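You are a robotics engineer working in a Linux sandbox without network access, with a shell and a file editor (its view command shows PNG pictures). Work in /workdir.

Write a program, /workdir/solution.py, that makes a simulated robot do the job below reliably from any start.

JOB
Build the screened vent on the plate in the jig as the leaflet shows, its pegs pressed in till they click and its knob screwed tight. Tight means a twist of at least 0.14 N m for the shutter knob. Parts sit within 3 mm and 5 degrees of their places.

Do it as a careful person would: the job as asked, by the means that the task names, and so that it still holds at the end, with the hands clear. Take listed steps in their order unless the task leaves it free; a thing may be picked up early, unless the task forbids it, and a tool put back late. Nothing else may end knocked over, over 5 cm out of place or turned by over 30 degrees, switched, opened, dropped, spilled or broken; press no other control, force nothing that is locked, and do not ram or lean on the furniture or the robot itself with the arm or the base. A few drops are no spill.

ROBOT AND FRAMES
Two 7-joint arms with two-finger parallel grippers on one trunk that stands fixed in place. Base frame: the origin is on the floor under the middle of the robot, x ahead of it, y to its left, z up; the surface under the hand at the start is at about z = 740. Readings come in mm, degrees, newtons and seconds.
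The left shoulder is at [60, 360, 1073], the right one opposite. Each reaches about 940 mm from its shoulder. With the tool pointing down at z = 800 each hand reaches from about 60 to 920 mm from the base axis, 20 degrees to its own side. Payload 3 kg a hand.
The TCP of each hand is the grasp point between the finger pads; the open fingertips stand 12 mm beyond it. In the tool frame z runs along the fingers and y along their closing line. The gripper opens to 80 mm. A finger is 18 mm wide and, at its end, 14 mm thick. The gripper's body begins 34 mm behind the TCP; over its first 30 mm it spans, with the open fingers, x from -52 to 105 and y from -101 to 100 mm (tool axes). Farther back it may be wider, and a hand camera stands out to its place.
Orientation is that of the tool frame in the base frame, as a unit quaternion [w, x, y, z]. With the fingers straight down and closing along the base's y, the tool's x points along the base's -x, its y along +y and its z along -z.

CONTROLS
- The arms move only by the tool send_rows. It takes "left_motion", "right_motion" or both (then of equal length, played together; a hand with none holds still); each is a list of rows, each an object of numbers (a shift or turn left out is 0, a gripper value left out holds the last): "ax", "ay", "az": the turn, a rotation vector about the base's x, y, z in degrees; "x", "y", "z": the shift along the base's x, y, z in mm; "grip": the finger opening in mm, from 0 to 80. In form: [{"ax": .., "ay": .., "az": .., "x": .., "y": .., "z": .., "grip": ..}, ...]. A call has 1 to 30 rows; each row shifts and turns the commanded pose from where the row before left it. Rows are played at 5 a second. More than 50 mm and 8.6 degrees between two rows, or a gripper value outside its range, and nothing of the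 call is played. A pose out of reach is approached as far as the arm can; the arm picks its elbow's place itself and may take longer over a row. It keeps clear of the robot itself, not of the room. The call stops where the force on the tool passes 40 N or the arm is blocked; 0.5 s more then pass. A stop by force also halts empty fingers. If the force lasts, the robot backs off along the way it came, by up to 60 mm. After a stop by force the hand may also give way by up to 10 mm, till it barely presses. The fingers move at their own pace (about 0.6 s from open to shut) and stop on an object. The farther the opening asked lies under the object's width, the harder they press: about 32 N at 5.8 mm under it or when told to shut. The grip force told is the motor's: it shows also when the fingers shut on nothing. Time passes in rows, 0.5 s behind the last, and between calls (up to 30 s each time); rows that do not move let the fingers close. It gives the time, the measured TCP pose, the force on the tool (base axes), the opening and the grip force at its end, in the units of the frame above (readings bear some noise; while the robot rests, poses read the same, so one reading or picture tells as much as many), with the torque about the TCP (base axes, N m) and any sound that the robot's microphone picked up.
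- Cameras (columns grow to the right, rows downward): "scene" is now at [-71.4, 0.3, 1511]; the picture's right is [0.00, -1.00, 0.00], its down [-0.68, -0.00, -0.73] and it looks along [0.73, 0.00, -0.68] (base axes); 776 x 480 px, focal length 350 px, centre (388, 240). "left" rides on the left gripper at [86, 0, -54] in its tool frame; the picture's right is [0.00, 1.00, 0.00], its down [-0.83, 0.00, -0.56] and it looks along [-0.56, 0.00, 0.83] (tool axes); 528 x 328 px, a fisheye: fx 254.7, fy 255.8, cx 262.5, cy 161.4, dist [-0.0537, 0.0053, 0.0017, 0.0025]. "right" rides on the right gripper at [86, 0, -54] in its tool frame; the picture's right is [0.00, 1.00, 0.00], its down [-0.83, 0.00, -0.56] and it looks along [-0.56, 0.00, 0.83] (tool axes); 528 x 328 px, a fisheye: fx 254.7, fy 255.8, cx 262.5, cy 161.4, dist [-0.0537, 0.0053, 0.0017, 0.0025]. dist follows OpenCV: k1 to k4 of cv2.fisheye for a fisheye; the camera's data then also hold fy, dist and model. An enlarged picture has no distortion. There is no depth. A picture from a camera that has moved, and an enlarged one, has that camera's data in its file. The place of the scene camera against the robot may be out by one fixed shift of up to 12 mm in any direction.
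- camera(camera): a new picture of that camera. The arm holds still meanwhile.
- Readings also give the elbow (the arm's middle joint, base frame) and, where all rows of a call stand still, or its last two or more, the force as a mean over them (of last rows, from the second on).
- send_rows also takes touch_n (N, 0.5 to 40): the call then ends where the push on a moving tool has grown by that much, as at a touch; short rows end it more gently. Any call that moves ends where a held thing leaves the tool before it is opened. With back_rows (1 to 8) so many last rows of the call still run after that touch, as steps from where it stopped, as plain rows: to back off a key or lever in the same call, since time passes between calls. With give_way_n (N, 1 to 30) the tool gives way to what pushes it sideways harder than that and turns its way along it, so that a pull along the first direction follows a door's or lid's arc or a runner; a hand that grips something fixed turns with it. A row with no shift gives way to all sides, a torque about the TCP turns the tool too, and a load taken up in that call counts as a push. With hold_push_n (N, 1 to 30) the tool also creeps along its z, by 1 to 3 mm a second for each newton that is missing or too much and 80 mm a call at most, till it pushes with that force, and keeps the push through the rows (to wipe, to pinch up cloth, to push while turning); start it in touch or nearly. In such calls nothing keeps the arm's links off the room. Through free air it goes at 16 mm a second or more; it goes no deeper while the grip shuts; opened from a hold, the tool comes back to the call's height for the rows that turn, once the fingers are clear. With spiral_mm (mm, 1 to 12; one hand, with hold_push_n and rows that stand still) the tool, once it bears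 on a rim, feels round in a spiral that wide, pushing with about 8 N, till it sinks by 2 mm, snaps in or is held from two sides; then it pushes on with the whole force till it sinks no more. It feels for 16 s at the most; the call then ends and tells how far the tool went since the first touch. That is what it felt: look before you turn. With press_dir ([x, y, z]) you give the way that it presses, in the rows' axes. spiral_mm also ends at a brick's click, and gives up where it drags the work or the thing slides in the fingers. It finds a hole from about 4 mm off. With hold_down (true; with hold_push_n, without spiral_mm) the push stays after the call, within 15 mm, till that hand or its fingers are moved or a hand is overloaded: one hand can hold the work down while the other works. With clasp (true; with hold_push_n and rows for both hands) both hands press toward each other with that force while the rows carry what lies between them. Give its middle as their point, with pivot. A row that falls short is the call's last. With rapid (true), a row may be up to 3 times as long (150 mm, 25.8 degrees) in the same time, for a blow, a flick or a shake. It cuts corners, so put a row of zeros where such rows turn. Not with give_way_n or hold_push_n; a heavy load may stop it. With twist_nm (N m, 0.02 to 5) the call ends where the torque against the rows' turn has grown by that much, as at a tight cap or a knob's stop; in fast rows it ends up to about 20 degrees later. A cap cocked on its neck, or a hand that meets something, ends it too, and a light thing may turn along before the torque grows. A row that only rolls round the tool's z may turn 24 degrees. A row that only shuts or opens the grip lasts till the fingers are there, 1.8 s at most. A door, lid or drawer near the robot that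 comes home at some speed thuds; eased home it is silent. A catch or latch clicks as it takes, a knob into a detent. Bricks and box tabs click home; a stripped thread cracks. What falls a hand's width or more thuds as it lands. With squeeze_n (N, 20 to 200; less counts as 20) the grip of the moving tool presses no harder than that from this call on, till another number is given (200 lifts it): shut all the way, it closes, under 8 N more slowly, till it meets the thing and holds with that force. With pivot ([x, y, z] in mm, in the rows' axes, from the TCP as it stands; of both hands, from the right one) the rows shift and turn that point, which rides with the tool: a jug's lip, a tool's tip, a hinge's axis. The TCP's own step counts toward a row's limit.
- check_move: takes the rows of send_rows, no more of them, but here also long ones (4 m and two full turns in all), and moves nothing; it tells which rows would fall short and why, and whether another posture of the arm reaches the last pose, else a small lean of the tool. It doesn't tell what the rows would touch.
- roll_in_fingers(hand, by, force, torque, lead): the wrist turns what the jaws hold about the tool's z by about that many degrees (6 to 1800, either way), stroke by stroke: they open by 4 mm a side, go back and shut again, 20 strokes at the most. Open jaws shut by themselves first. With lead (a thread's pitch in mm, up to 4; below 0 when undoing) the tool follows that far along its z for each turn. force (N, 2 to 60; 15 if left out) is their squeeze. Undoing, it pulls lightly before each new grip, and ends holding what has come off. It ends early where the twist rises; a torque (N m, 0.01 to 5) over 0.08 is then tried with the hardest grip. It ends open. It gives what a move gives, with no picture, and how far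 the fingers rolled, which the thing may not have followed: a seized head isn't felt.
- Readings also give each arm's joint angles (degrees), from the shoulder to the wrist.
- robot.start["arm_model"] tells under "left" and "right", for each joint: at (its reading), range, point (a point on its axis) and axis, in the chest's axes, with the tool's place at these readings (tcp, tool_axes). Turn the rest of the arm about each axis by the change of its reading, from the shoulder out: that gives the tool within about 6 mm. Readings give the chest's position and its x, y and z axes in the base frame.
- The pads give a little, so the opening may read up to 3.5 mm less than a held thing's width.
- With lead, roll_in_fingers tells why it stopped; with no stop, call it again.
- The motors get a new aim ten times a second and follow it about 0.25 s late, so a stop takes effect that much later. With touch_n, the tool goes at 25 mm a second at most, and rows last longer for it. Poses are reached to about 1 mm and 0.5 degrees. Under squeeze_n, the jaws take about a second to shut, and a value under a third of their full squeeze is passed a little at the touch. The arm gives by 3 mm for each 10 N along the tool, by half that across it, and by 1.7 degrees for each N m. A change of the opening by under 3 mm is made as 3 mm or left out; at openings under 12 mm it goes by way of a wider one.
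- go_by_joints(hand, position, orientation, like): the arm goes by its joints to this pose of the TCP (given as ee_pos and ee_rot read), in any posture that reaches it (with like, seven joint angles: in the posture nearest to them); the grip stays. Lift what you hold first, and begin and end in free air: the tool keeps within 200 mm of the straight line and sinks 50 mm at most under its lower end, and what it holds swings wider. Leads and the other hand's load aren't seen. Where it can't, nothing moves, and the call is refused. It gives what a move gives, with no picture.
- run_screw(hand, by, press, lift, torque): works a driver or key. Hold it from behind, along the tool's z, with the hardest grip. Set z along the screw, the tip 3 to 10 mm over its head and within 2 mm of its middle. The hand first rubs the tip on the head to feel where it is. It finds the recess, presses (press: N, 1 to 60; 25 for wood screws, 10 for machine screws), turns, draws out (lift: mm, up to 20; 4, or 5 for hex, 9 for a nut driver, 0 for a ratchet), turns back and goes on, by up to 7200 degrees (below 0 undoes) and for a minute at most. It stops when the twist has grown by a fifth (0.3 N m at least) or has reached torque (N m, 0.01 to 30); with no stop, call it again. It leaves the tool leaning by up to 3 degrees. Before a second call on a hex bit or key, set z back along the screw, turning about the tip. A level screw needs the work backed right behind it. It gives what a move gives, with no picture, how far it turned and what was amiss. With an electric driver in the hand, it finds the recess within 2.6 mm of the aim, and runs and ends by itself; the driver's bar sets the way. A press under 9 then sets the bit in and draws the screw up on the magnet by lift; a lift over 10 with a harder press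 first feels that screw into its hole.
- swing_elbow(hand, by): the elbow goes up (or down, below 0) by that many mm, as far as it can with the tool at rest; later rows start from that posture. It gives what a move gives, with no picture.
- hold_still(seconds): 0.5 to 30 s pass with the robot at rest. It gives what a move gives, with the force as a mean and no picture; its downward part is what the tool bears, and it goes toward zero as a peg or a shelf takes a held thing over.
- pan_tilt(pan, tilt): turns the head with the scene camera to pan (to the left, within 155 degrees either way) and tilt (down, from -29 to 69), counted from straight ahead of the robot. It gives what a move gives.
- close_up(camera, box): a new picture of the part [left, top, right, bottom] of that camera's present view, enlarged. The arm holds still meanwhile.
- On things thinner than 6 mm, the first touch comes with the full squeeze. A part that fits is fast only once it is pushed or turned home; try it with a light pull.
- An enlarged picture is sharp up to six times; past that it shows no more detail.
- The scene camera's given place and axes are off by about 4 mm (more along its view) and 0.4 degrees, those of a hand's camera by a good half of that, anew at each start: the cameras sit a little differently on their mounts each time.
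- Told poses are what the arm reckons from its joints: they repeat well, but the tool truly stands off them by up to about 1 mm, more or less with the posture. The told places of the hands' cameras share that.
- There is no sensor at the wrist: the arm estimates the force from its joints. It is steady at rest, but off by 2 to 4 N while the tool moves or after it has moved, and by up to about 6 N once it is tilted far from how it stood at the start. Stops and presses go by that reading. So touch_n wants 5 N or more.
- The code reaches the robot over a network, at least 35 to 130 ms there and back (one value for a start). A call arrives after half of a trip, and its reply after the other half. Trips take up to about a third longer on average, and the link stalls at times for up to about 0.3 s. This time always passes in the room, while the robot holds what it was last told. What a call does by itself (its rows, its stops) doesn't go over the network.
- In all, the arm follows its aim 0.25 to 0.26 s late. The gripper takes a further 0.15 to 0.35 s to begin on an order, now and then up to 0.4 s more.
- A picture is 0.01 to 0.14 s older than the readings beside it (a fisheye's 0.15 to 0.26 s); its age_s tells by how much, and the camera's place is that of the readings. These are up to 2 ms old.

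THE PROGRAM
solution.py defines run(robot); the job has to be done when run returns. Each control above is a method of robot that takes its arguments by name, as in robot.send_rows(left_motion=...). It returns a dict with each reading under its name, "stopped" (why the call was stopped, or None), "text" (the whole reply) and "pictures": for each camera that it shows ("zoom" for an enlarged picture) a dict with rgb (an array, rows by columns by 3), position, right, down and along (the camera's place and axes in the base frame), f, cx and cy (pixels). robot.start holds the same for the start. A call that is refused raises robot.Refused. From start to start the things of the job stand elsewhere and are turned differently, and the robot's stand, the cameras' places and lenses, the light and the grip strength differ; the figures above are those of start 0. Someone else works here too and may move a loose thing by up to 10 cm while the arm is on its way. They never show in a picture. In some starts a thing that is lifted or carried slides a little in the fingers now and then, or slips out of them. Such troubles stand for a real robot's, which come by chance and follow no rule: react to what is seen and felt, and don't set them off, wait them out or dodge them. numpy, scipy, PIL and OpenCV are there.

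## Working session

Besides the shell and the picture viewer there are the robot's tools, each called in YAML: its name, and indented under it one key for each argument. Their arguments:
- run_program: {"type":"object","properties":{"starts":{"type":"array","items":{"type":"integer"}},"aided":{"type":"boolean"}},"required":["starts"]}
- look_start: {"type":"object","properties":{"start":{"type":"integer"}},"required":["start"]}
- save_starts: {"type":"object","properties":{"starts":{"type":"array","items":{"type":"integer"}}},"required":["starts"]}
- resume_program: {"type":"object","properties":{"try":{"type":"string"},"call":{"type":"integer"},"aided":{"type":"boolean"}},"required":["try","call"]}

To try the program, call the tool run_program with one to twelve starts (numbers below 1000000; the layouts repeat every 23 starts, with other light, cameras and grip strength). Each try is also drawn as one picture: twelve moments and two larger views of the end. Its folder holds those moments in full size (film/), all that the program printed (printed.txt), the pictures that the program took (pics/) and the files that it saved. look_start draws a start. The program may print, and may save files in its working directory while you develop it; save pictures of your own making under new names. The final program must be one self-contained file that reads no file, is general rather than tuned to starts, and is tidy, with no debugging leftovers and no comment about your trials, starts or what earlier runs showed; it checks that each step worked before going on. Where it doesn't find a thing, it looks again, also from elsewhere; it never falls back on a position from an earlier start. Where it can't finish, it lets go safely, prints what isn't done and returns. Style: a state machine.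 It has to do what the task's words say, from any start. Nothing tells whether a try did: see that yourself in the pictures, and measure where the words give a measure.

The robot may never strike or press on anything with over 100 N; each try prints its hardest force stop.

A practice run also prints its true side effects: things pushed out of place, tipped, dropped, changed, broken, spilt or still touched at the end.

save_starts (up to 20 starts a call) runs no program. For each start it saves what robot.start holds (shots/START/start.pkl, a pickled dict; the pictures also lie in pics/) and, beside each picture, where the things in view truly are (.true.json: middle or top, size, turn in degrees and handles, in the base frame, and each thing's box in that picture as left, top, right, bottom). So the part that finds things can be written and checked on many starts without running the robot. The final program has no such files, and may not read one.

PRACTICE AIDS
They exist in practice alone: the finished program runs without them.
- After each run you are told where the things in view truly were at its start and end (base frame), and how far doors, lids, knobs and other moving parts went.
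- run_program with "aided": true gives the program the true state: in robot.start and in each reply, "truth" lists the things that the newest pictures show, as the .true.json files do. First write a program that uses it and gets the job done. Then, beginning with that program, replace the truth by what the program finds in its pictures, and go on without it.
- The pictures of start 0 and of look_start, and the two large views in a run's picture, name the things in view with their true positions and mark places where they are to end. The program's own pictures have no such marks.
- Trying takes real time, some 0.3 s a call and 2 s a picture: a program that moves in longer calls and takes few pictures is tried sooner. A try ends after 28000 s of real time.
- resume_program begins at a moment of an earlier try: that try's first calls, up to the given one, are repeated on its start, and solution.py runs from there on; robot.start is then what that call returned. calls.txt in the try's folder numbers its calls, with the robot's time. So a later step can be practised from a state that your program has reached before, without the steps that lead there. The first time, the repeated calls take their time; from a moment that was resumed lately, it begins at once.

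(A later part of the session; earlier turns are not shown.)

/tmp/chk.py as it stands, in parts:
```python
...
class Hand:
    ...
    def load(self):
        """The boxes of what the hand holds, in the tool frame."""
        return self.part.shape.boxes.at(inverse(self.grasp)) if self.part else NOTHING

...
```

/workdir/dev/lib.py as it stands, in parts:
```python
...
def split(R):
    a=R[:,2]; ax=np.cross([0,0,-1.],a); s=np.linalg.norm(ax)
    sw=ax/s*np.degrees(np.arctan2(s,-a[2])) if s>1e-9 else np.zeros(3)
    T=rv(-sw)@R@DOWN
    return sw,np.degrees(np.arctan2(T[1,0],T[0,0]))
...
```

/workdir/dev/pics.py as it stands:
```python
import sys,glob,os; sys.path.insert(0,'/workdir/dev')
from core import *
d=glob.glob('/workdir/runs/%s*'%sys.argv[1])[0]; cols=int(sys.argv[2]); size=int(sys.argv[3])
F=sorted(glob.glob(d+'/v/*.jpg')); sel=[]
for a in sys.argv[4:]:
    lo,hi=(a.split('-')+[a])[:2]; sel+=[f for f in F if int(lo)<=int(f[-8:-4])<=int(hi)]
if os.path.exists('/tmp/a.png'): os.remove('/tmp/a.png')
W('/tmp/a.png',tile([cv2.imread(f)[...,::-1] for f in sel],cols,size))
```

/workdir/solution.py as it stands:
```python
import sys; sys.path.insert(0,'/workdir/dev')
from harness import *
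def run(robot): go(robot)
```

run_program:
  starts: [112,113,114,115,116,117,118,119,120,121,122,145]
  aided: true

```text
start 112: the program ran to its end; ended at 1438 s after 681 calls; force stops 0; side effects: none; picture: runs/046_start112/film.png
truly, at the start (base frame, mm): insect screen middle [810.0, 88.0, 756.0], turned 0.0 degrees; slotted shutter middle [859.0, 236.0, 761.0], turned 65.0 degrees; rebated guide middle [876.0, -348.0, 749.0], turned 34.0 degrees; rebated guide middle [560.0, -330.0, 749.0], turned 64.0 degrees; headed peg middle [586.0, -148.0, 747.0], turned -73.0 degrees; headed peg middle [596.0, -30.0, 747.0], turned -85.0 degrees; headed peg middle [637.0, -105.0, 747.0], turned -166.0 degrees; headed peg middle [696.0, -409.0, 747.0], turned 92.0 degrees; shutter knob middle [707.0, -276.0, 758.0], turned -31.0 degrees
truly, at the end (base frame, mm): insect screen middle [810.0, -130.0, 765.0], turned 90.0 degrees; slotted shutter middle [810.0, -130.0, 779.0], turned 90.0 degrees; rebated guide middle [770.0, -130.0, 777.0], turned 90.0 degrees; rebated guide middle [850.0, -130.0, 777.0], turned -90.0 degrees; headed peg middle [853.0, -45.0, 777.0], turned 158.0 degrees; headed peg middle [767.0, -215.0, 777.0], turned -134.0 degrees; headed peg middle [767.0, -45.0, 777.0], turned 170.0 degrees; headed peg middle [853.0, -215.0, 777.0], turned -140.0 degrees; shutter knob middle [810.0, -130.0, 797.0], turned 106.0 degrees
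The vent is built.

start 113: the program ran to its end; ended at 1577 s after 763 calls; force stops 0; side effects: none; picture: runs/046_start113/film.png
truly, at the start (base frame, mm): insect screen middle [810.0, 88.0, 756.0], turned 0.0 degrees; slotted shutter middle [779.0, 244.0, 758.0], turned 165.0 degrees; rebated guide middle [800.0, -325.0, 749.0], turned 0.0 degrees; rebated guide middle [939.0, -426.0, 749.0], turned 160.0 degrees; headed peg middle [640.0, -221.0, 747.0], turned -82.0 degrees; headed peg middle [551.0, -180.0, 747.0], turned -121.0 degrees; headed peg middle [819.0, -291.0, 747.0], turned -84.0 degrees; headed peg middle [652.0, -292.0, 747.0], turned -152.0 degrees; shutter knob middle [584.0, 36.0, 758.0], turned 69.0 degrees; vent plate middle [810.0, -130.0, 760.0], turned -90.0 degrees
truly, at the end (base frame, mm): insect screen middle [810.0, -129.0, 765.0], turned 90.0 degrees; slotted shutter middle [810.0, -129.0, 779.0], turned -90.0 degrees; rebated guide middle [770.0, -130.0, 777.0], turned 90.0 degrees; rebated guide middle [850.0, -130.0, 777.0], turned -90.0 degrees; headed peg middle [853.0, -45.0, 777.0], turned 108.0 degrees; headed peg middle [767.0, -215.0, 777.0], turned -136.0 degrees; headed peg middle [853.0, -215.0, 777.0], turned 16.0 degrees; headed peg middle [767.0, -45.0, 777.0], turned 170.0 degrees; shutter knob middle [810.0, -129.0, 797.0], turned -155.0 degrees
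the shutter: stopped in row 9 (left hand): the held thing left the tool; the commanded pose is now the measured one
clearing the room round the jig: stopped in row 30 (right hand): the held thing left the tool; the commanded pose is now the measured one
the pegs: the peg does not find its hole
The vent is built.

start 114: the program ran to its end; ended at 1435 s after 628 calls; force stops 0; side effects: none; picture: runs/046_start114/film.png
truly, at the start (base frame, mm): insect screen middle [810.0, 238.0, 756.0], turned 0.0 degrees; slotted shutter middle [840.0, 366.0, 763.0], turned 54.0 degrees; rebated guide middle [802.0, -168.0, 749.0], turned 1.0 degrees; rebated guide middle [808.0, -268.0, 749.0], turned 14.0 degrees; headed peg middle [602.0, 14.0, 747.0], turned -95.0 degrees; headed peg middle [623.0, -63.0, 747.0], turned 124.0 degrees; headed peg middle [605.0, -134.0, 747.0], turned 31.0 degrees; headed peg middle [698.0, 70.0, 747.0], turned 165.0 degrees; shutter knob middle [678.0, -83.0, 758.0], turned 16.0 degrees
truly, at the end (base frame, mm): insect screen middle [810.0, 20.0, 765.0], turned -90.0 degrees; slotted shutter middle [810.0, 20.0, 779.0], turned -90.0 degrees; rebated guide middle [850.0, 19.0, 777.0], turned -90.0 degrees; rebated guide middle [770.0, 20.0, 777.0], turned 90.0 degrees; headed peg middle [767.0, 105.0, 778.0], turned 169.0 degrees; headed peg middle [767.0, -65.0, 777.0], turned -101.0 degrees; headed peg middle [853.0, -65.0, 778.0], turned -144.0 degrees; headed peg middle [853.0, 105.0, 778.0], turned 124.0 degrees; shutter knob middle [810.0, 20.0, 797.0], turned -164.0 degrees
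The vent is built.

start 115: the program ran to its end; ended at 1756 s after 863 calls; force stops 0; side effects: none; picture: runs/046_start115/film.png
truly, at the start (base frame, mm): insect screen middle [810.0, 188.0, 756.0], turned 0.0 degrees; slotted shutter middle [726.0, 310.0, 759.0], turned 122.0 degrees; rebated guide middle [777.0, -210.0, 749.0], turned -4.0 degrees; rebated guide middle [844.0, -379.0, 749.0], turned 128.0 degrees; headed peg middle [571.0, -111.0, 747.0], turned -136.0 degrees; headed peg middle [591.0, -180.0, 747.0], turned -86.0 degrees; headed peg middle [593.0, 170.0, 747.0], turned -179.0 degrees; headed peg middle [700.0, -30.0, 747.0], turned -73.0 degrees; shutter knob middle [657.0, -303.0, 758.0], turned -9.0 degrees
truly, at the end (base frame, mm): insect screen middle [810.0, -31.0, 765.0], turned -90.0 degrees; slotted shutter middle [810.0, -30.0, 779.0], turned -90.0 degrees; rebated guide middle [770.0, -30.0, 777.0], turned 90.0 degrees; rebated guide middle [850.0, -30.0, 777.0], turned -90.0 degrees; headed peg middle [853.0, 55.0, 777.0], turned 100.0 degrees; headed peg middle [767.0, 55.0, 777.0], turned 70.0 degrees; headed peg middle [767.0, -115.0, 778.0], turned -64.0 degrees; headed peg middle [853.0, -115.0, 777.0], turned 18.0 degrees; shutter knob middle [810.0, -30.0, 797.0], turned 170.0 degrees
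the near guide: stopped in row 10 (right hand): the held thing left the tool; the commanded pose is now the measured one
the near guide: the guide does not go down between the posts
the pegs: the peg is no longer where it was
The vent is built.

start 116: the program ran to its end; ended at 1600 s after 764 calls; force stops 0; side effects: none; picture: runs/046_start116/film.png
truly, at the start (base frame, mm): insect screen middle [810.0, 188.0, 756.0], turned 0.0 degrees; slotted shutter middle [802.0, 299.0, 765.0], turned 171.0 degrees; rebated guide middle [744.0, -237.0, 749.0], turned -7.0 degrees; rebated guide middle [770.0, -346.0, 749.0], turned -177.0 degrees; headed peg middle [501.0, -7.0, 747.0], turned 150.0 degrees; headed peg middle [655.0, -167.0, 747.0], turned -167.0 degrees; headed peg middle [679.0, 106.0, 749.0], turned 37.0 degrees; headed peg middle [754.0, 148.0, 747.0], turned 149.0 degrees; shutter knob middle [615.0, 34.0, 758.0], turned -25.0 degrees
truly, at the end (base frame, mm): insect screen middle [810.0, -30.0, 765.0], turned -90.0 degrees; slotted shutter middle [810.0, -30.0, 779.0], turned 91.0 degrees; rebated guide middle [770.0, -30.0, 777.0], turned 90.0 degrees; rebated guide middle [850.0, -30.0, 777.0], turned -90.0 degrees; headed peg middle [767.0, 55.0, 777.0], turned 167.0 degrees; headed peg middle [767.0, -115.0, 777.0], turned 172.0 degrees; headed peg middle [853.0, 55.0, 777.0], turned 120.0 degrees; headed peg middle [853.0, -115.0, 777.0], turned -124.0 degrees; shutter knob middle [810.0, -30.0, 797.0], turned 156.0 degrees
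the near guide: the guide does not go down between the posts
The vent is built.

start 117: the program ran to its end; ended at 1509 s after 707 calls; force stops 1, the hardest at 40 N; side effects: none; picture: runs/046_start117/film.png
truly, at the start (base frame, mm): insect screen middle [810.0, 288.0, 756.0], turned 0.0 degrees; slotted shutter middle [758.0, 427.0, 761.0], turned 117.0 degrees; rebated guide middle [765.0, -151.0, 749.0], turned 13.0 degrees; rebated guide middle [853.0, -237.0, 749.0], turned 2.0 degrees; headed peg middle [558.0, -61.0, 747.0], turned 176.0 degrees; headed peg middle [659.0, -64.0, 747.0], turned -129.0 degrees; headed peg middle [697.0, 94.0, 747.0], turned -23.0 degrees; headed peg middle [625.0, 275.0, 747.0], turned 112.0 degrees; shutter knob middle [586.0, 78.0, 758.0], turned 37.0 degrees; vent plate middle [810.0, 70.0, 760.0], turned -90.0 degrees
truly, at the end (base frame, mm): insect screen middle [810.0, 70.0, 765.0], turned -90.0 degrees; slotted shutter middle [810.0, 71.0, 779.0], turned 90.0 degrees; rebated guide middle [850.0, 69.0, 777.0], turned -90.0 degrees; rebated guide middle [770.0, 70.0, 777.0], turned 90.0 degrees; headed peg middle [767.0, 155.0, 777.0], turned -162.0 degrees; headed peg middle [853.0, 155.0, 777.0], turned 112.0 degrees; headed peg middle [853.0, -15.0, 777.0], turned -158.0 degrees; headed peg middle [767.0, -15.0, 777.0], turned -101.0 degrees; shutter knob middle [810.0, 71.0, 797.0], turned -143.0 degrees
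clearing the room round the jig: the peg is no longer where it was
The vent is built.

start 118: the program ran to its end; ended at 1416 s after 690 calls; force stops 0; side effects: none; picture: runs/046_start118/film.png
truly, at the start (base frame, mm): insect screen middle [810.0, 188.0, 756.0], turned 0.0 degrees; slotted shutter middle [897.0, 292.0, 753.0], turned -59.0 degrees; rebated guide middle [800.0, -225.0, 749.0], turned 0.0 degrees; rebated guide middle [742.0, -372.0, 749.0], turned 135.0 degrees; headed peg middle [801.0, 256.0, 752.0], turned -32.0 degrees; headed peg middle [587.0, -202.0, 747.0], turned -57.0 degrees; headed peg middle [574.0, 1.0, 747.0], turned -164.0 degrees; headed peg middle [655.0, 102.0, 750.0], turned 72.0 degrees; shutter knob middle [780.0, 122.0, 758.0], turned -176.0 degrees; vent plate middle [810.0, -30.0, 760.0], turned -90.0 degrees
truly, at the end (base frame, mm): insect screen middle [810.0, -30.0, 765.0], turned -90.0 degrees; slotted shutter middle [811.0, -30.0, 779.0], turned -90.0 degrees; rebated guide middle [770.0, -30.0, 777.0], turned 90.0 degrees; rebated guide middle [850.0, -30.0, 777.0], turned -90.0 degrees; headed peg middle [767.0, 55.0, 777.0], turned -124.0 degrees; headed peg middle [853.0, -115.0, 777.0], turned -131.0 degrees; headed peg middle [853.0, 55.0, 777.0], turned 100.0 degrees; headed peg middle [767.0, -115.0, 777.0], turned -148.0 degrees; shutter knob middle [811.0, -30.0, 797.0], turned 2.0 degrees
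the pegs: stopped in row 15 (left hand): the held thing left the tool; the commanded pose is now the measured one
The vent is built.

start 119: the program ran to its end; ended at 1303 s after 685 calls; force stops 1, the hardest at 40 N; side effects: none; picture: runs/046_start119/film.png
truly, at the start (base frame, mm): insect screen middle [810.0, 388.0, 756.0], turned 0.0 degrees; slotted shutter middle [790.0, 492.0, 765.0], turned -46.0 degrees; rebated guide middle [700.0, -37.0, 749.0], turned 8.0 degrees; rebated guide middle [800.0, -133.0, 749.0], turned 12.0 degrees; headed peg middle [662.0, 94.0, 749.0], turned -36.0 degrees; headed peg middle [667.0, 393.0, 747.0], turned -145.0 degrees; headed peg middle [751.0, 317.0, 754.0], turned 115.0 degrees; headed peg middle [625.0, 202.0, 747.0], turned -140.0 degrees; shutter knob middle [909.0, 194.0, 758.0], turned -14.0 degrees
truly, at the end (base frame, mm): insect screen middle [810.0, 170.0, 765.0], turned -90.0 degrees; slotted shutter middle [810.0, 170.0, 779.0], turned -90.0 degrees; rebated guide middle [850.0, 170.0, 777.0], turned -90.0 degrees; rebated guide middle [770.0, 170.0, 777.0], turned 90.0 degrees; headed peg middle [767.0, 85.0, 778.0], turned 169.0 degrees; headed peg middle [853.0, 85.0, 777.0], turned -153.0 degrees; headed peg middle [853.0, 255.0, 777.0], turned 88.0 degrees; headed peg middle [767.0, 255.0, 777.0], turned -149.0 degrees; shutter knob middle [810.0, 170.0, 797.0], turned 76.0 degrees
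The vent is built.

start 120: the program ran to its end; ended at 1776 s after 820 calls; force stops 0; side effects: none; picture: runs/046_start120/film.png
truly, at the start (base frame, mm): insect screen middle [810.0, 188.0, 756.0], turned 0.0 degrees; slotted shutter middle [794.0, 333.0, 760.0], turned 161.0 degrees; rebated guide middle [748.0, -208.0, 749.0], turned -10.0 degrees; rebated guide middle [860.0, -323.0, 749.0], turned -177.0 degrees; headed peg middle [758.0, 243.0, 747.0], turned 137.0 degrees; headed peg middle [700.0, 151.0, 747.0], turned -58.0 degrees; headed peg middle [634.0, -4.0, 747.0], turned 74.0 degrees; headed peg middle [709.0, -13.0, 747.0], turned -145.0 degrees; shutter knob middle [563.0, 84.0, 758.0], turned -51.0 degrees; vent plate middle [810.0, -30.0, 760.0], turned -90.0 degrees
truly, at the end (base frame, mm): insect screen middle [810.0, -31.0, 765.0], turned 90.0 degrees; slotted shutter middle [810.0, -29.0, 779.0], turned 90.0 degrees; rebated guide middle [770.0, -30.0, 777.0], turned 90.0 degrees; rebated guide middle [850.0, -30.0, 777.0], turned -90.0 degrees; headed peg middle [767.0, 55.0, 777.0], turned -58.0 degrees; headed peg middle [853.0, 55.0, 777.0], turned 100.0 degrees; headed peg middle [767.0, -115.0, 777.0], turned -65.0 degrees; headed peg middle [853.0, -115.0, 777.0], turned -140.0 degrees; shutter knob middle [810.0, -29.0, 797.0], turned 129.0 degrees
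the shutter: the shutter is no longer where it was
the pegs: stopped in row 16 (left hand): the held thing left the tool; the commanded pose is now the measured one
The vent is built.

start 121: the program ran to its end; ended at 2431 s after 1181 calls; force stops 0; side effects: none; picture: runs/046_start121/film.png
truly, at the start (base frame, mm): insect screen middle [810.0, 288.0, 756.0], turned 0.0 degrees; slotted shutter middle [839.0, 412.0, 764.0], turned 86.0 degrees; rebated guide middle [641.0, -137.0, 749.0], turned 172.0 degrees; rebated guide middle [728.0, -289.0, 749.0], turned -25.0 degrees; headed peg middle [730.0, 223.0, 747.0], turned 104.0 degrees; headed peg middle [631.0, 160.0, 747.0], turned -169.0 degrees; headed peg middle [627.0, -24.0, 747.0], turned -101.0 degrees; headed peg middle [562.0, 19.0, 747.0], turned -63.0 degrees; shutter knob middle [878.0, -139.0, 758.0], turned -147.0 degrees; vent plate middle [810.0, 70.0, 760.0], turned -90.0 degrees
truly, at the end (base frame, mm): insect screen middle [810.0, 70.0, 765.0], turned -90.0 degrees; slotted shutter middle [810.0, 70.0, 779.0], turned -90.0 degrees; rebated guide middle [770.0, 70.0, 777.0], turned 90.0 degrees; rebated guide middle [850.0, 70.0, 777.0], turned -90.0 degrees; headed peg middle [853.0, -15.0, 777.0], turned 161.0 degrees; headed peg middle [767.0, -15.0, 777.0], turned -124.0 degrees; headed peg middle [767.0, 155.0, 777.0], turned 179.0 degrees; headed peg middle [853.0, 155.0, 777.0], turned 89.0 degrees; shutter knob middle [810.0, 70.0, 797.0], turned 7.0 degrees
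the near guide: stopped in row 8 (left hand): the held thing left the tool; the commanded pose is now the measured one
the near guide: the guide is no longer where it was
the near guide: stopped in row 7 (left hand): the held thing left the tool; the commanded pose is now the measured one
the near guide: stopped in row 5 (left hand): the held thing left the tool; the commanded pose is now the measured one
The vent is built.

start 122: the program ran to its end; ended at 1826 s after 861 calls; force stops 0; side effects: none; picture: runs/046_start122/film.png
truly, at the start (base frame, mm): insect screen middle [810.0, 188.0, 756.0], turned 0.0 degrees; slotted shutter middle [789.0, 320.0, 762.0], turned -36.0 degrees; rebated guide middle [821.0, -232.0, 749.0], turned 1.0 degrees; rebated guide middle [826.0, -409.0, 749.0], turned -145.0 degrees; headed peg middle [713.0, 83.0, 752.0], turned 165.0 degrees; headed peg middle [592.0, 92.0, 747.0], turned 123.0 degrees; headed peg middle [555.0, -166.0, 747.0], turned 107.0 degrees; headed peg middle [915.0, -137.0, 747.0], turned 14.0 degrees; shutter knob middle [582.0, -42.0, 758.0], turned 150.0 degrees; vent plate middle [810.0, -30.0, 760.0], turned -90.0 degrees
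truly, at the end (base frame, mm): insect screen middle [810.0, -30.0, 765.0], turned -90.0 degrees; slotted shutter middle [810.0, -30.0, 779.0], turned -90.0 degrees; rebated guide middle [850.0, -30.0, 777.0], turned -90.0 degrees; rebated guide middle [770.0, -30.0, 777.0], turned 90.0 degrees; headed peg middle [853.0, -115.0, 777.0], turned -175.0 degrees; headed peg middle [853.0, 55.0, 777.0], turned 97.0 degrees; headed peg middle [767.0, 55.0, 777.0], turned -170.0 degrees; headed peg middle [767.0, -115.0, 777.0], turned -87.0 degrees; shutter knob middle [810.0, -30.0, 797.0], turned -30.0 degrees
clearing the room round the jig: the peg is no longer where it was
clearing the room round the jig: the fingers missed the peg
The vent is built.

start 145: the program ran to its end; ended at 2211 s after 1051 calls; force stops 0; side effects: none; picture: runs/046_start145/film.png
truly, at the start (base frame, mm): insect screen middle [810.0, 188.0, 756.0], turned 0.0 degrees; slotted shutter middle [789.0, 320.0, 762.0], turned -36.0 degrees; rebated guide middle [821.0, -232.0, 749.0], turned 1.0 degrees; rebated guide middle [826.0, -409.0, 749.0], turned -145.0 degrees; headed peg middle [713.0, 83.0, 752.0], turned 165.0 degrees; headed peg middle [592.0, 92.0, 747.0], turned 123.0 degrees; headed peg middle [555.0, -166.0, 747.0], turned 107.0 degrees; shutter knob middle [582.0, -42.0, 758.0], turned 150.0 degrees
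truly, at the end (base frame, mm): insect screen middle [810.0, -29.0, 765.0], turned -90.0 degrees; slotted shutter middle [811.0, -29.0, 779.0], turned -90.0 degrees; rebated guide middle [850.0, -30.0, 777.0], turned -90.0 degrees; rebated guide middle [770.0, -30.0, 777.0], turned 90.0 degrees; headed peg middle [853.0, 55.0, 777.0], turned -35.0 degrees; headed peg middle [767.0, 55.0, 777.0], turned -167.0 degrees; headed peg middle [767.0, -115.0, 777.0], turned -108.0 degrees; headed peg middle [853.0, -115.0, 777.0], turned 174.0 degrees; shutter knob middle [811.0, -29.0, 797.0], turned -30.0 degrees
clearing the room round the jig: the peg is no longer where it was
clearing the room round the jig: the peg is no longer where it was
clearing the room round the jig: the peg cannot be taken where it lies
clearing the room round the jig: the peg is no longer where it was
The vent is built.
```

```bash
cd /workdir; cp -r src dev/src_v3; python dev/build.py dev/sol_v3.py; for s in 115 116; do echo == $s; n=$(grep "does not go down" runs/046_start$s/log.txt | head -1 | awk '{print $1}'); W=190 dev/lg 046_start$s $((n-32)) $((n+1)) | grep -E "STATE|holds|slide|pick|held|lack|height|TROUBLE|see_thing" | cut -c1-185; done
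```

```text
2007 lines
== 115
 0 STATE SURVEY
 319 holds Fit 0.63/0.63 <810.4 -29.3 766.9 y-90.1> [0.4 0.7 0.4] plate [-0. 0.1 -0.7] [811.0, -29.0, 779.0] yaw-90.0 tilt0 [768.0, 790.0]
 321 = see_thing Fit 0.53/0.54 <810.6 -29.5 767.8 y-90.1> 
 325 = see_thing Fit 0.49/0.51 <810.7 -29.9 767.8 y-90.2> 
 325 slide lack -0.2 [811.0, -30.0, 779.0] yaw-90.0 tilt0 [768.0, 790.0]
 333 pick guide<659.3 -174.8 759.5 y26.2 z[-0.17, -0.03, 0.98]> Plan 0.1 right g<-19.8 0.0 24.0 y0.0 z[0.0, 0.0, -1.0]> op45 goal<771.6 -30.1 768.0 y-270.0>
 335 = see_thing Fit 0.50/0.50 <659.4 -174.0 759.6 y26.3 z[-0.17, -0.04, 0.98]> 
 341 held Fit 0.59/0.64 <658.2 -173.4 785.9 y26.1 z[-0.17, -0.05, 0.98]> moved <-1.1 -0.0 1.5 y-0.5 z[0.0, -0.01, 1.0]>
 343 held Fit 0.63/0.69 <771.5 -30.1 793.8 y-269.9 z[0.0, 0.01, 1.0]> moved <-0.3 0.0 0.3 y0.1>
 343 = see_thing Fit 0.66/0.70 <810.2 -29.5 768.0 y0.0> 
 343 lack [ 0.11 0.52 -11.8 ] [ 0.28 0.59 12.51]
 345 held Fit 0.65/0.72 <771.6 -30.1 781.6 y-269.9> moved <0.0 -0.1 0.0 y-0.0>
 345 = see_thing Fit 0.73/0.81 <810.4 -29.6 768.0 y0.0> 
 345 lack [0.26 0.49 0.44] [0.46 0.55 0.87]
 346 height 10.5
 348 height 10.4
 350 height 10.4
 351 TROUBLE the guide does not go down between the posts
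== 116
 0 STATE SURVEY
 272 = see_thing Fit 0.72/0.73 <808.0 -30.1 767.9 y90.0> 
 276 = see_thing Fit 0.61/0.62 <808.4 -29.9 767.8 y89.9> 
 276 slide lack 0.1 [808.0, -30.0, 779.0] yaw90.0 tilt0 [768.0, 790.0]
 285 pick guide<743.0 -237.7 740.0 y-7.1> Plan 0.1 right g<-19.8 0.0 24.0 y0.0 z[0.0, 0.0, -1.0]> op45 goal<771.2 -31.2 768.0 y-269.9>
 287 = see_thing Fit 0.26/0.38 <742.0 -236.9 740.1 y-6.0> 
 293 held Fit 0.24/0.54 <743.3 -236.6 766.1 y-5.8 z[-0.02, -0.0, 1.0]> moved <1.5 0.1 1.5 y0.3 z[-0.02, -0.0, 1.0]>
 295 held Fit 0.23/0.54 <771.3 -31.4 793.2 y-269.9 z[0.0, 0.01, 1.0]> moved <-0.8 -0.1 0.4 y-0.1 z[0.01, -0.0, 1.0]>
 295 = see_thing Fit 0.58/0.68 <809.5 -29.7 767.9 y0.1> 
 295 lack [ -0.34 1.43 -11.29] [ 0.49 1.58 12.82]
 297 held Fit 0.21/0.52 <770.9 -28.6 782.0 y-269.9> moved <1.0 -0.0 0.0 y0.0>
 297 = see_thing Fit 0.74/0.82 <809.7 -28.5 767.8 y0.1> 
 297 lack [ 0.14 0.02 -0.1 ] [0.29 0.07 0.5 ]
 298 height 10.6
 300 height 10.6
 302 height 10.8
 303 TROUBLE the guide does not go down between the posts
```

```bash
cd /workdir; W=210 dev/lg 046_start116 262 284 | grep -vE "joints" | cut -c1-200 | head -30; echo; W=210 dev/lg 046_start116 297 360 | grep -E ">.*(left|right) [0-9]|holds|slide|height|STATE" | cut -c1-170 | head -34; echo; W=210 dev/lg 046_start115 319 356 | grep -E "> (left|right) [0-9]|seen" | cut -c1-170
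```

```text
 0 STATE SURVEY
 266 holds Fit 0.75/0.80 <850.4 -30.9 767.4 y-90.1 z[-0.06, -0.0, 1.0]> [1. 0.2 1.3] plate [ 0.2 0.4 -0.7] [849.0, -30.0, 777.0] yaw-90.0 tilt0 [768.0, 786.0]
 266 STATE NEAR_GUIDE
 270 holds Fit 0.62/0.62 <807.5 -30.1 766.8 y89.8> [2.8 0.4 0.5] plate [ 0.1 1.2 -0.6] [808.0, -30.0, 779.0] yaw90.0 tilt0 [768.0, 790.0]
 270 plan_at <807.5 -31.4 768.0 y89.8> [shutter<807.5 -31.4 768.0 y89.8>, None]
 272 = see_thing Fit 0.72/0.73 <808.0 -30.1 767.9 y90.0> 
 274 > right 11 {'touch_n': 9} [807.1, -30.4, 793.6] F [-0.9, -0.1, -0.1] T [-0.02, 0.11, 0.07] gap 17.4 
 276 = see_thing Fit 0.61/0.62 <808.4 -29.9 767.8 y89.9> 
 276 slide lack 0.1 [808.0, -30.0, 779.0] yaw90.0 tilt0 [768.0, 790.0]
 277 > right 10 {'touch_n': 8} [810.0, -30.7, 793.5] F [-2.4, -0.4, 0.3] T [-0.08, -0.02, 0.02] gap 4.4 stopped in row 8 (right hand): the force on the tool changed by as much as was asked; the comman
 283 seen 1 Fit 0.70/0.79 <743.0 -238.2 739.1 y-7.1 z[0.01, 0.01, 1.0]> [744.0, -237.0, 749.0] yaw-7.0 tilt0 [740.0, 758.0]

 0 STATE SURVEY
 298 > right 16 {'touch_n': 6} [771.5, -50.6, 800.6] F [-2.4, 0.1, -0.2] T [0.01, -0.14, -0.01] gap 35.1 stopped in row 9 (right hand): the force on the tool changed by a
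 298 height 10.6
 300 > right 14 {'touch_n': 6} [771.3, -50.9, 800.6] F [-1.1, 0.9, -0.3] T [-0.1, -0.08, -0.02] gap 35.1 stopped in row 5 (right hand): the force on the tool changed by a
 300 height 10.6
 302 > right 14 {'touch_n': 6} [771.2, -50.8, 800.8] F [-0.9, 0.5, -1.1] T [0.01, 0.03, 0.01] gap 35.1 stopped in row 4 (right hand): the force on the tool changed by as 
 302 height 10.8
 307 > right 7 {'touch_n': 12} [721.7, -234.8, 770.8] F [-1.2, -0.3, 0.8] T [0.07, -0.13, 0.12] gap 35.1 
 308 > right 9 {'touch_n': 6} [721.5, -234.6, 763.3] F [-0.9, -1.2, 1.2] T [0.24, 0.12, 0.05] gap 35.1 
 344 STATE NEAR_GUIDE
 348 holds Fit 0.72/0.73 <811.0 -31.4 767.4 y-269.9> [1. 0.5 0.4] plate [ 0.2 0.3 -1. ] [811.0, -30.0, 779.0] yaw90.0 tilt0 [768.0, 790.0]
 352 > right 11 {'touch_n': 9} [810.7, -31.7, 794.2] F [-2.3, 0.9, 1.8] T [-0.07, -0.15, 0.07] gap 17.7 
 354 slide lack 1.9 [811.0, -32.0, 779.0] yaw90.0 tilt0 [768.0, 790.0]
 355 > right 5 {'touch_n': 12} [810.7, -29.5, 793.9] F [-2.5, 0.1, 1.9] T [0.0, -0.16, 0.04] gap 4.4 
 356 slide lack -0.6 [811.0, -29.0, 779.0] yaw90.0 tilt0 [768.0, 790.0]
 357 > right 7 {'touch_n': 8} [810.7, -29.5, 793.9] F [-3.1, -0.8, 1.8] T [0.09, -0.14, 0.07] gap 4.4 stopped in row 4 (right hand): the force on the tool changed by as m

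 323 > right 11 {'touch_n': 9} [808.7, -30.6, 793.6] F [-1.5, -0.7, 1.0] T [0.0, -0.22, -0.12] gap 18.3 
 326 > right 8 {'touch_n': 8} [809.0, -30.6, 793.9] F [-0.1, 0.1, 1.1] T [0.14, 0.09, 0.01] gap 4.3 stopped in row 5 (right hand): the force on the tool changed by as muc
 331 seen 1 Fit 0.45/0.58 <658.2 -171.5 758.7 y28.2 z[-0.08, -0.23, 0.97]> [657.0, -176.0, 769.0] yaw27.0 tilt11 [740.0, 798.0]
 333 seen 2 Fit 0.51/0.58 <659.3 -174.8 759.5 y26.2 z[-0.17, -0.03, 0.98]> [657.0, -176.0, 769.0] yaw27.0 tilt11 [740.0, 798.0]
 337 > right 6 {'touch_n': 12} [637.4, -184.4, 791.7] F [0.1, 0.4, 1.8] T [0.05, 0.04, -0.19] gap 44.9 
 338 > right 8 {'touch_n': 9} [637.8, -183.2, 780.0] F [-1.4, -0.6, 1.9] T [0.05, -0.1, -0.07] gap 44.9 
 344 > right 6 {'touch_n': 10} [771.0, -49.0, 803.8] F [-0.8, 0.1, 0.9] T [-0.02, -0.14, 0.0] gap 34.7 
 346 > right 16 {'touch_n': 6} [772.0, -48.4, 800.6] F [-0.5, -1.3, 0.6] T [0.28, 0.07, -0.04] gap 34.7 stopped in row 8 (right hand): the force on the tool changed by as
 348 > right 14 {'touch_n': 6} [771.7, -48.4, 800.5] F [-1.5, 0.4, 1.3] T [-0.21, -0.05, -0.23] gap 34.7 stopped in row 5 (right hand): the force on the tool changed by a
 350 > right 14 {'touch_n': 6} [771.6, -48.8, 800.5] F [-2.0, 1.0, 1.6] T [-0.17, -0.27, -0.21] gap 34.7 stopped in row 4 (right hand): the force on the tool changed by a
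 354 > right 7 {'touch_n': 12} [639.5, -183.3, 786.1] F [-0.4, -0.2, 0.8] T [0.02, 0.09, -0.24] gap 34.7 
 355 > right 8 {'touch_n': 6} [639.0, -183.6, 780.3] F [-1.1, -1.5, 2.3] T [0.16, -0.12, -0.04] gap 34.7 
```

```bash
cd /workdir; cat > /tmp/w/gstat.py <<'E'
import sys,glob,re,pickle,os,numpy as np
for d in sorted(glob.glob('/workdir/runs/03[5-7]_start*')+glob.glob('/workdir/runs/046_start*')):
    L=open(d+'/log.txt').read().split('\n'); st=None; last=None; out=[]
    for l in L:
        p=l.split()
        if len(p)>2 and p[1]=='STATE': st=p[2]; last=None
        if st in('FAR_GUIDE','NEAR_GUIDE') and len(p)>1:
            if p[1]=='lack': last=int(p[0]); hs=[]; out.append([st[0],last,hs])
            if p[1]=='height' and last: hs.append(float(p[2]))
    s=''
    for st,n,hs in out:
        if not hs: continue
        f=d+'/v/%04d.pkl'%n
        if not os.path.exists(f): continue
        T=pickle.load(open(f,'rb'))['truth'] or []
        g=[t for t in T if 'guide' in t['name'] and t['centre'][2]>783]; sh=[t for t in T if 'slotted' in t['name']]; pl=[t for t in T if 'screen' in t['name']]
        if g: s+=' %s g%s yaw%s sh%s h%s |'%(st,g[0]['centre'][:2],g[0]['yaw'],sh[0]['centre'][0] if sh else None,hs)
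    print(d[-12:],s)
E
python /tmp/w/gstat.py
```

```text
/035_start19  F g[848.0, -32.0] yaw-91.0 sh809.0 h[-0.0] | N g[771.0, -29.0] yaw90.0 sh811.0 h[6.2, 1.0] |
/035_start21  F g[849.0, -129.0] yaw-91.0 sh809.0 h[3.4] | N g[771.0, -130.0] yaw90.0 sh811.0 h[1.9] |
/035_start46  F g[849.0, -31.0] yaw-90.0 sh809.0 h[5.7] | F g[848.0, -31.0] yaw-90.0 sh809.0 h[0.2] | N g[772.0, -29.0] yaw90.0 sh811.0 h[4.6] |
/035_start47  F g[847.0, -31.0] yaw-90.0 sh810.0 h[1.0] | N g[771.0, -29.0] yaw90.0 sh811.0 h[3.7] |
/035_start48  F g[849.0, 71.0] yaw-90.0 sh809.0 h[2.4] | N g[771.0, 70.0] yaw90.0 sh811.0 h[2.7] |
/035_start49  F g[849.0, -30.0] yaw-90.0 sh809.0 h[1.1] | N g[771.0, -30.0] yaw90.0 sh811.0 h[1.9] |
/035_start50  F g[849.0, 170.0] yaw-90.0 sh809.0 h[0.9] | N g[771.0, 170.0] yaw90.0 sh811.0 h[1.0] |
/035_start51  F g[849.0, -31.0] yaw-90.0 sh810.0 h[2.4] | N g[772.0, -30.0] yaw90.0 sh811.0 h[4.9] |
/036_start48  F g[848.0, 71.0] yaw-90.0 sh809.0 h[10.3, 2.6] | N g[771.0, 70.0] yaw90.0 sh811.0 h[1.2] |
/036_start52  F g[848.0, 71.0] yaw-90.0 sh809.0 h[10.4, 1.7] | N g[771.0, 69.0] yaw90.0 sh811.0 h[4.6] |
/036_start53  F g[848.0, -31.0] yaw-90.0 sh809.0 h[1.7] | N g[771.0, -30.0] yaw90.0 sh811.0 h[0.7] |
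/036_start54  F g[848.0, -30.0] yaw-90.0 sh808.0 h[2.0] | N g[771.0, -30.0] yaw90.0 sh811.0 h[10.7, 0.7] |
/036_start55  F g[846.0, -80.0] yaw-90.0 sh809.0 h[0.9] | N g[771.0, -83.0] yaw90.0 sh811.0 h[10.7, 6.2, 1.5] |
/036_start56  F g[848.0, 71.0] yaw-90.0 sh809.0 h[0.1] | N g[772.0, 71.0] yaw90.0 sh811.0 h[1.5] |
/036_start57  F g[847.0, -81.0] yaw-90.0 sh809.0 h[1.1] | N g[771.0, -80.0] yaw90.0 sh811.0 h[1.5] |
/036_start58  F g[846.0, -30.0] yaw-90.0 sh808.0 h[1.5] | F g[848.0, -32.0] yaw-90.0 sh807.0 h[8.0, 2.3] | N g[771.0, -30.0] yaw90.0 sh811.0 h[1.9] |
/037_start52  F g[848.0, 72.0] yaw-90.0 sh809.0 h[2.4] | N g[771.0, 70.0] yaw90.0 sh811.0 h[1.3] |
/037_start59  F g[848.0, -33.0] yaw-90.0 sh809.0 h[1.9] | N g[771.0, -29.0] yaw90.0 sh811.0 h[3.9] |
/037_start61  F g[848.0, -80.0] yaw-90.0 sh809.0 h[1.4] | N g[771.0, -80.0] yaw90.0 sh811.0 h[1.5] |
/037_start62  F g[849.0, -32.0] yaw-90.0 sh809.0 h[7.3, 2.0] | N g[771.0, -30.0] yaw90.0 sh811.0 h[2.0] |
/037_start63  F g[848.0, 71.0] yaw-90.0 sh809.0 h[0.5] | N g[771.0, 69.0] yaw90.0 sh811.0 h[0.8] |
/037_start64  F g[848.0, 70.0] yaw-90.0 sh809.0 h[0.2] | N g[771.0, 72.0] yaw90.0 sh811.0 h[4.3] | N g[771.0, 71.0] yaw90.0 sh811.0 h[0.9] |
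/037_start66  F g[849.0, -131.0] yaw-90.0 sh808.0 h[1.5] | N g[771.0, -131.0] yaw90.0 sh811.0 h[1.1] |
/037_start68  F g[848.0, 20.0] yaw-90.0 sh809.0 h[0.4] | N g[771.0, 19.0] yaw90.0 sh811.0 h[1.3] |
046_start112  F g[849.0, -131.0] yaw-90.0 sh809.0 h[2.2] | N g[771.0, -131.0] yaw90.0 sh811.0 h[5.0] | N g[771.0, -130.0] yaw90.0 sh811.0 h[1.7] |
046_start113  F g[849.0, -130.0] yaw-90.0 sh809.0 h[2.0] | N g[771.0, -129.0] yaw90.0 sh811.0 h[1.4] |
046_start114  F g[848.0, 21.0] yaw-90.0 sh809.0 h[1.1] | N g[771.0, 20.0] yaw90.0 sh811.0 h[1.4] |
046_start115  F g[848.0, -30.0] yaw-90.0 sh809.0 h[0.3] | N g[772.0, -30.0] yaw90.0 sh811.0 h[10.5, 10.4, 10.4] | N g[772.0, -30.0] yaw90.0 sh811.0 h[10.9, 1.7] |
046_start116  F g[847.0, -30.0] yaw-90.0 sh809.0 h[1.1] | N g[771.0, -100.0] yaw90.0 sh811.0 h[10.6, 10.6, 10.8] | N g[771.0, -29.0] yaw90.0 sh811.0 h[3.4] |
046_start117  F g[848.0, 70.0] yaw-90.0 sh810.0 h[10.7, 2.5] | N g[771.0, 69.0] yaw90.0 sh811.0 h[11.4, 1.6] |
046_start118  F g[849.0, -30.0] yaw-91.0 sh809.0 h[0.7] | N g[771.0, -30.0] yaw90.0 sh811.0 h[1.4] |
046_start119  F g[848.0, 170.0] yaw-90.0 sh809.0 h[1.2] | N g[772.0, 172.0] yaw90.0 sh811.0 h[3.7] |
046_start120  F g[848.0, -29.0] yaw-90.0 sh809.0 h[0.1] | N g[771.0, -30.0] yaw90.0 sh811.0 h[10.7, 10.6, 0.9] |
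046_start121  F g[849.0, 71.0] yaw-90.0 sh809.0 h[2.4] | N g[772.0, 73.0] yaw90.0 sh811.0 h[7.6, 4.5] | N g[772.0, 72.0] yaw90.0 sh811.0 h[11.6, 4.8] | N g[771.0, 71.0] yaw90.0 sh811.0 h[4.3] | N g[771.0, 73.0] yaw90.0 sh811.0 h[4.7] | N g[771.0, 73.0] yaw90.0 sh811.0 h[11.0, 10.7, 2.0] |
046_start122  F g[847.0, -32.0] yaw-90.0 sh809.0 h[1.3] | N g[772.0, -30.0] yaw90.0 sh811.0 h[0.6] |
046_start145  F g[848.0, -31.0] yaw-90.0 sh809.0 h[2.2] | N g[771.0, -30.0] yaw90.0 sh811.0 h[1.4] |
```

```bash
cd /workdir; awk '/STATE NEAR/{f=1} /STATE PEGS/{f=0} f' runs/046_start121/log.txt | grep -E "holds.*(77[0-9]\.0, |76[0-9]\.0, )|pick|height|lack \[|TROUBLE|held|let_go" | sed -E 's/ z\[-?0\.0, -?0\.0, 1\.0\]//g; s/ +/ /g; s/op[0-9]+ goal.*//' | cut -c1-165 | head -64; grep calibrated runs/046_start121/log.txt
```

```text
 231 holds Fit 0.65/0.66 <808.1 72.5 767.7 y-90.1> [1.3 1. 0.3] plate [ 0.2 0. -0.6] [809.0, 71.0, 779.0] yaw-90.0 tilt0 [768.0, 790.0]
 247 pick guide<639.2 -136.8 740.0 y-187.6> Plan 0.1 left g<-19.8 0.0 24.0 y-180.0 z[0.0, 0.0, -1.0]> 
 257 held Fit 0.37/0.68 <641.0 -137.3 764.8 y-188.5 z[-0.01, -0.01, 1.0]> moved <-0.0 -0.1 0.6 y-0.6 z[0.01, -0.0, 1.0]>
 258 > send_rows left 16 {} [713.8, -48.2, 822.5] F [-2.7, -1.1, -0.8] T [0.18, -0.62, 0.08] gap 6.6 stopped in row 8 (left hand): the held thing left the tool; the 
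 258 TROUBLE stopped in row 8 (left hand): the held thing left the tool; the commanded pose is now the measured one
 262 let_go left 10.00
 313 holds Fit 0.66/0.66 <809.8 71.1 766.8 y-90.1> [0.5 0.2 0.5] plate [ 0.2 -0.4 -0.8] [811.0, 70.0, 779.0] yaw-90.0 tilt0 [768.0, 790.0]
 331 pick guide<679.6 -54.3 743.8 y-217.5 z[-0.14, -0.19, 0.97]> Plan 0.1 left g<-19.8 0.0 24.0 y-180.0 z[0.0, 0.0, -1.0]> 
 341 held Fit 0.33/0.60 <682.0 -55.3 771.6 y-217.6 z[-0.14, -0.19, 0.97]> moved <0.0 -0.2 2.5 y-0.0 z[0.01, -0.0, 1.0]>
 343 held Fit 0.49/0.85 <770.2 71.2 792.2 y89.8> moved <0.0 -0.0 0.0 y0.0>
 343 lack [ 0.9 0.16 -10.18] [ 1.24 0.25 10.6 ]
 345 held Fit 0.49/0.85 <770.8 71.5 781.3 y89.8> moved <0.0 -0.0 -0.0 y0.0>
 345 lack [ 0.67 -0.06 0.67] [1.02 0.14 0.98]
 347 held Fit 0.50/0.85 <771.1 71.2 782.9 y-269.7 z[0.01, -0.01, 1.0]> moved <-0.0 0.0 0.0 y-0.0>
 347 lack [ 0.13 0.25 -0.91] [0.76 0.4 1.61]
 349 held Fit 0.49/0.84 <771.8 72.0 781.6 y89.9> moved <0.0 0.0 -0.0 y-0.0>
 349 lack [-0.66 -0.56 0.44] [0.8 0.58 0.51]
 351 height 7.6
 353 height 4.5
 355 let_go left 45.00
 363 holds Fit 0.72/0.74 <770.4 74.8 772.3 y90.0 z[-0.07, -0.05, 1.0]> [ 1.4 3.2 11.3] plate [-0. 0.3 -0.5] [770.0, 73.0, 781.0] yaw90.0 tilt2 [768.0, 794.0]
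 367 pick guide<770.2 74.5 772.2 y90.0 z[-0.06, -0.05, 1.0]> Plan 0.9 left g<40.8 0.0 16.1 y-180.0 z[-0.17, 0.0, -0.98]> 
 375 held Fit 0.54/0.56 <769.3 73.3 797.7 y-270.0 z[-0.03, -0.04, 1.0]> moved <-0.3 0.5 1.2 y-0.3 z[0.01, -0.03, 1.0]>
 378 let_go left 49.00
 385 holds Fit 0.65/0.65 <809.9 70.7 766.3 y-90.0> [1. 0. 0.9] plate [-0.1 -0.7 -0.7] [811.0, 70.0, 779.0] yaw-90.0 tilt0 [768.0, 790.0]
 400 pick guide<479.0 220.0 739.3 y29.8 z[-0.01, 0.01, 1.0]> Plan 0.1 left g<-19.8 0.0 24.0 y-180.0 z[0.0, 0.0, -1.0]> 
 408 held Fit 0.24/0.42 <478.5 219.4 765.1 y29.9 z[0.0, 0.01, 1.0]> moved <0.0 -0.2 1.2 y-0.2 z[0.01, -0.0, 1.0]>
 410 held Fit 0.46/0.79 <770.2 72.1 793.3 y89.3 z[-0.0, -0.01, 1.0]> moved <-0.0 -0.1 0.4 y-0.2 z[-0.01, -0.0, 1.0]>
 410 lack [ 1.01 -0.54 -11.34] [ 2.34 0.87 12.68]
 412 held Fit 0.50/0.85 <770.6 71.6 782.1 y-269.7> moved <0.0 0.0 0.0 y-0.0>
 412 lack [ 0.5 -0.18 -0.08] [1.23 0.3 0.29]
 414 held Fit 0.50/0.85 <770.8 70.8 781.8 y89.8> moved <-0.0 -0.0 -0.0 y0.0>
 414 lack [0.47 0.63 0.21] [0.8 0.69 0.42]
 416 held Fit 0.48/0.81 <771.7 71.8 782.1 y89.8> moved <0.0 0.0 0.0 y-0.0>
 416 lack [-0.51 -0.35 -0.12] [0.85 0.41 0.29]
 418 height 11.6
 420 height 4.8
 422 let_go left 45.00
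 429 holds Fit 0.71/0.73 <770.4 74.7 772.5 y-269.9 z[-0.06, -0.05, 1.0]> [ 1.4 3.4 11.1] plate [ 0.1 0. -0.4] [770.0, 73.0, 781.0] yaw90.0 tilt2 [768.0, 794.0]
 433 pick guide<770.4 74.3 771.5 y-269.9 z[-0.06, -0.04, 1.0]> Plan 1.1 left g<19.8 0.0 20.5 y-180.0 z[0.0, 0.0, -1.0]> 
 441 held Fit 0.63/0.70 <770.6 74.4 797.6 y-269.9 z[-0.04, -0.04, 1.0]> moved <0.9 0.0 1.8 y0.2 z[0.0, -0.02, 1.0]>
 444 let_go left 49.00
 451 holds Fit 0.66/0.67 <810.1 72.0 767.0 y-90.0> [0.9 0.9 0.2] plate [ 0.2 -0.4 -0.8] [811.0, 71.0, 779.0] yaw-90.0 tilt0 [768.0, 790.0]
 466 pick guide<479.5 220.3 739.1 y30.1 z[-0.0, 0.02, 1.0]> Plan 0.1 left g<-19.8 0.0 24.0 y-180.0 z[0.0, 0.0, -1.0]> 
 470 TROUBLE the guide is no longer where it was
 508 holds Fit 0.65/0.65 <810.2 71.5 767.3 y-90.0> [0.9 0.3 0.1] plate [ 0.4 -0.2 -0.6] [811.0, 70.0, 779.0] yaw-90.0 tilt0 [768.0, 790.0]
 523 pick guide<481.8 293.6 740.0 y25.2> Plan 0.1 left g<-19.8 0.0 24.0 y-180.0 z[0.0, 0.0, -1.0]> 
 531 held Fit 0.28/0.48 <481.6 293.0 766.2 y25.0 z[0.01, 0.01, 1.0]> moved <-0.0 -0.2 1.6 y-0.3 z[0.01, -0.0, 1.0]>
 533 held Fit 0.46/0.85 <769.9 71.2 792.0 y-269.8 z[0.01, 0.02, 1.0]> moved <-0.0 0.0 -1.6 y0.3 z[0.02, 0.0, 1.0]>
 533 lack [ 1.32 0.06 -9.97] [ 1.83 0.29 11.8 ]
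 535 held Fit 0.47/0.85 <771.1 71.3 782.2 y-269.8> moved <0.0 0.0 -0.0 y0.0>
 535 lack [ 0.1 0.15 -0.15] [0.54 0.24 0.38]
 536 height 4.3
 538 let_go left 45.00
 545 holds Fit 0.71/0.73 <769.1 73.8 771.8 y-269.8 z[0.01, -0.04, 1.0]> [1.3 2.5 9.5] plate [ 0.2 0. -0.7] [770.0, 72.0, 781.0] yaw90.0 tilt2 [768.0, 794.0]
 549 pick guide<770.3 73.6 772.0 y-269.9 z[-0.06, -0.04, 1.0]> Plan 0.9 left g<40.8 0.0 16.1 y-180.0 z[-0.17, 0.0, -0.98]> 
 556 > send_rows left 7 {} [769.1, 112.8, 814.9] F [-0.8, -0.1, -0.4] T [0.08, -0.36, -0.05] gap 0.0 stopped in row 7 (left hand): the held thing left the tool; the 
 556 TROUBLE stopped in row 7 (left hand): the held thing left the tool; the commanded pose is now the measured one
 588 holds Fit 0.72/0.73 <770.3 74.8 771.4 y-269.6 z[-0.02, -0.04, 1.0]> [1.5 3.7 8.9] plate [ 0.4 -0.1 -0.8] [771.0, 73.0, 781.0] yaw91.0 tilt2 [768.0, 794.0]
 592 pick guide<771.4 74.5 770.6 y-269.6 z[-0.05, -0.03, 1.0]> Plan 1.1 left g<19.8 0.0 20.5 y-180.0 z[0.0, 0.0, -1.0]> 
 600 held Fit 0.63/0.70 <770.3 74.8 797.3 y-269.7 z[-0.04, -0.04, 1.0]> moved <1.6 0.1 2.0 y-0.0 z[-0.01, -0.02, 1.0]>
 603 let_go left 49.00
 610 holds Fit 0.65/0.65 <810.3 70.8 767.7 y-90.0> [1. 0.6 0.2] plate [ 0.3 -0.1 -0.5] [811.0, 70.0, 779.0] yaw-90.0 tilt0 [768.0, 790.0]
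 627 pick guide<479.1 220.6 739.2 y30.3 z[-0.01, 0.01, 1.0]> Plan 0.1 left g<-19.8 0.0 24.0 y-180.0 z[0.0, 0.0, -1.0]> 
   3   calibrated 0.77
   6   calibrated 0.76
```

```bash
cd /workdir; python dev/pics.py 046_start121 3 420 333-343 525-535
```

```text
(no output)
```

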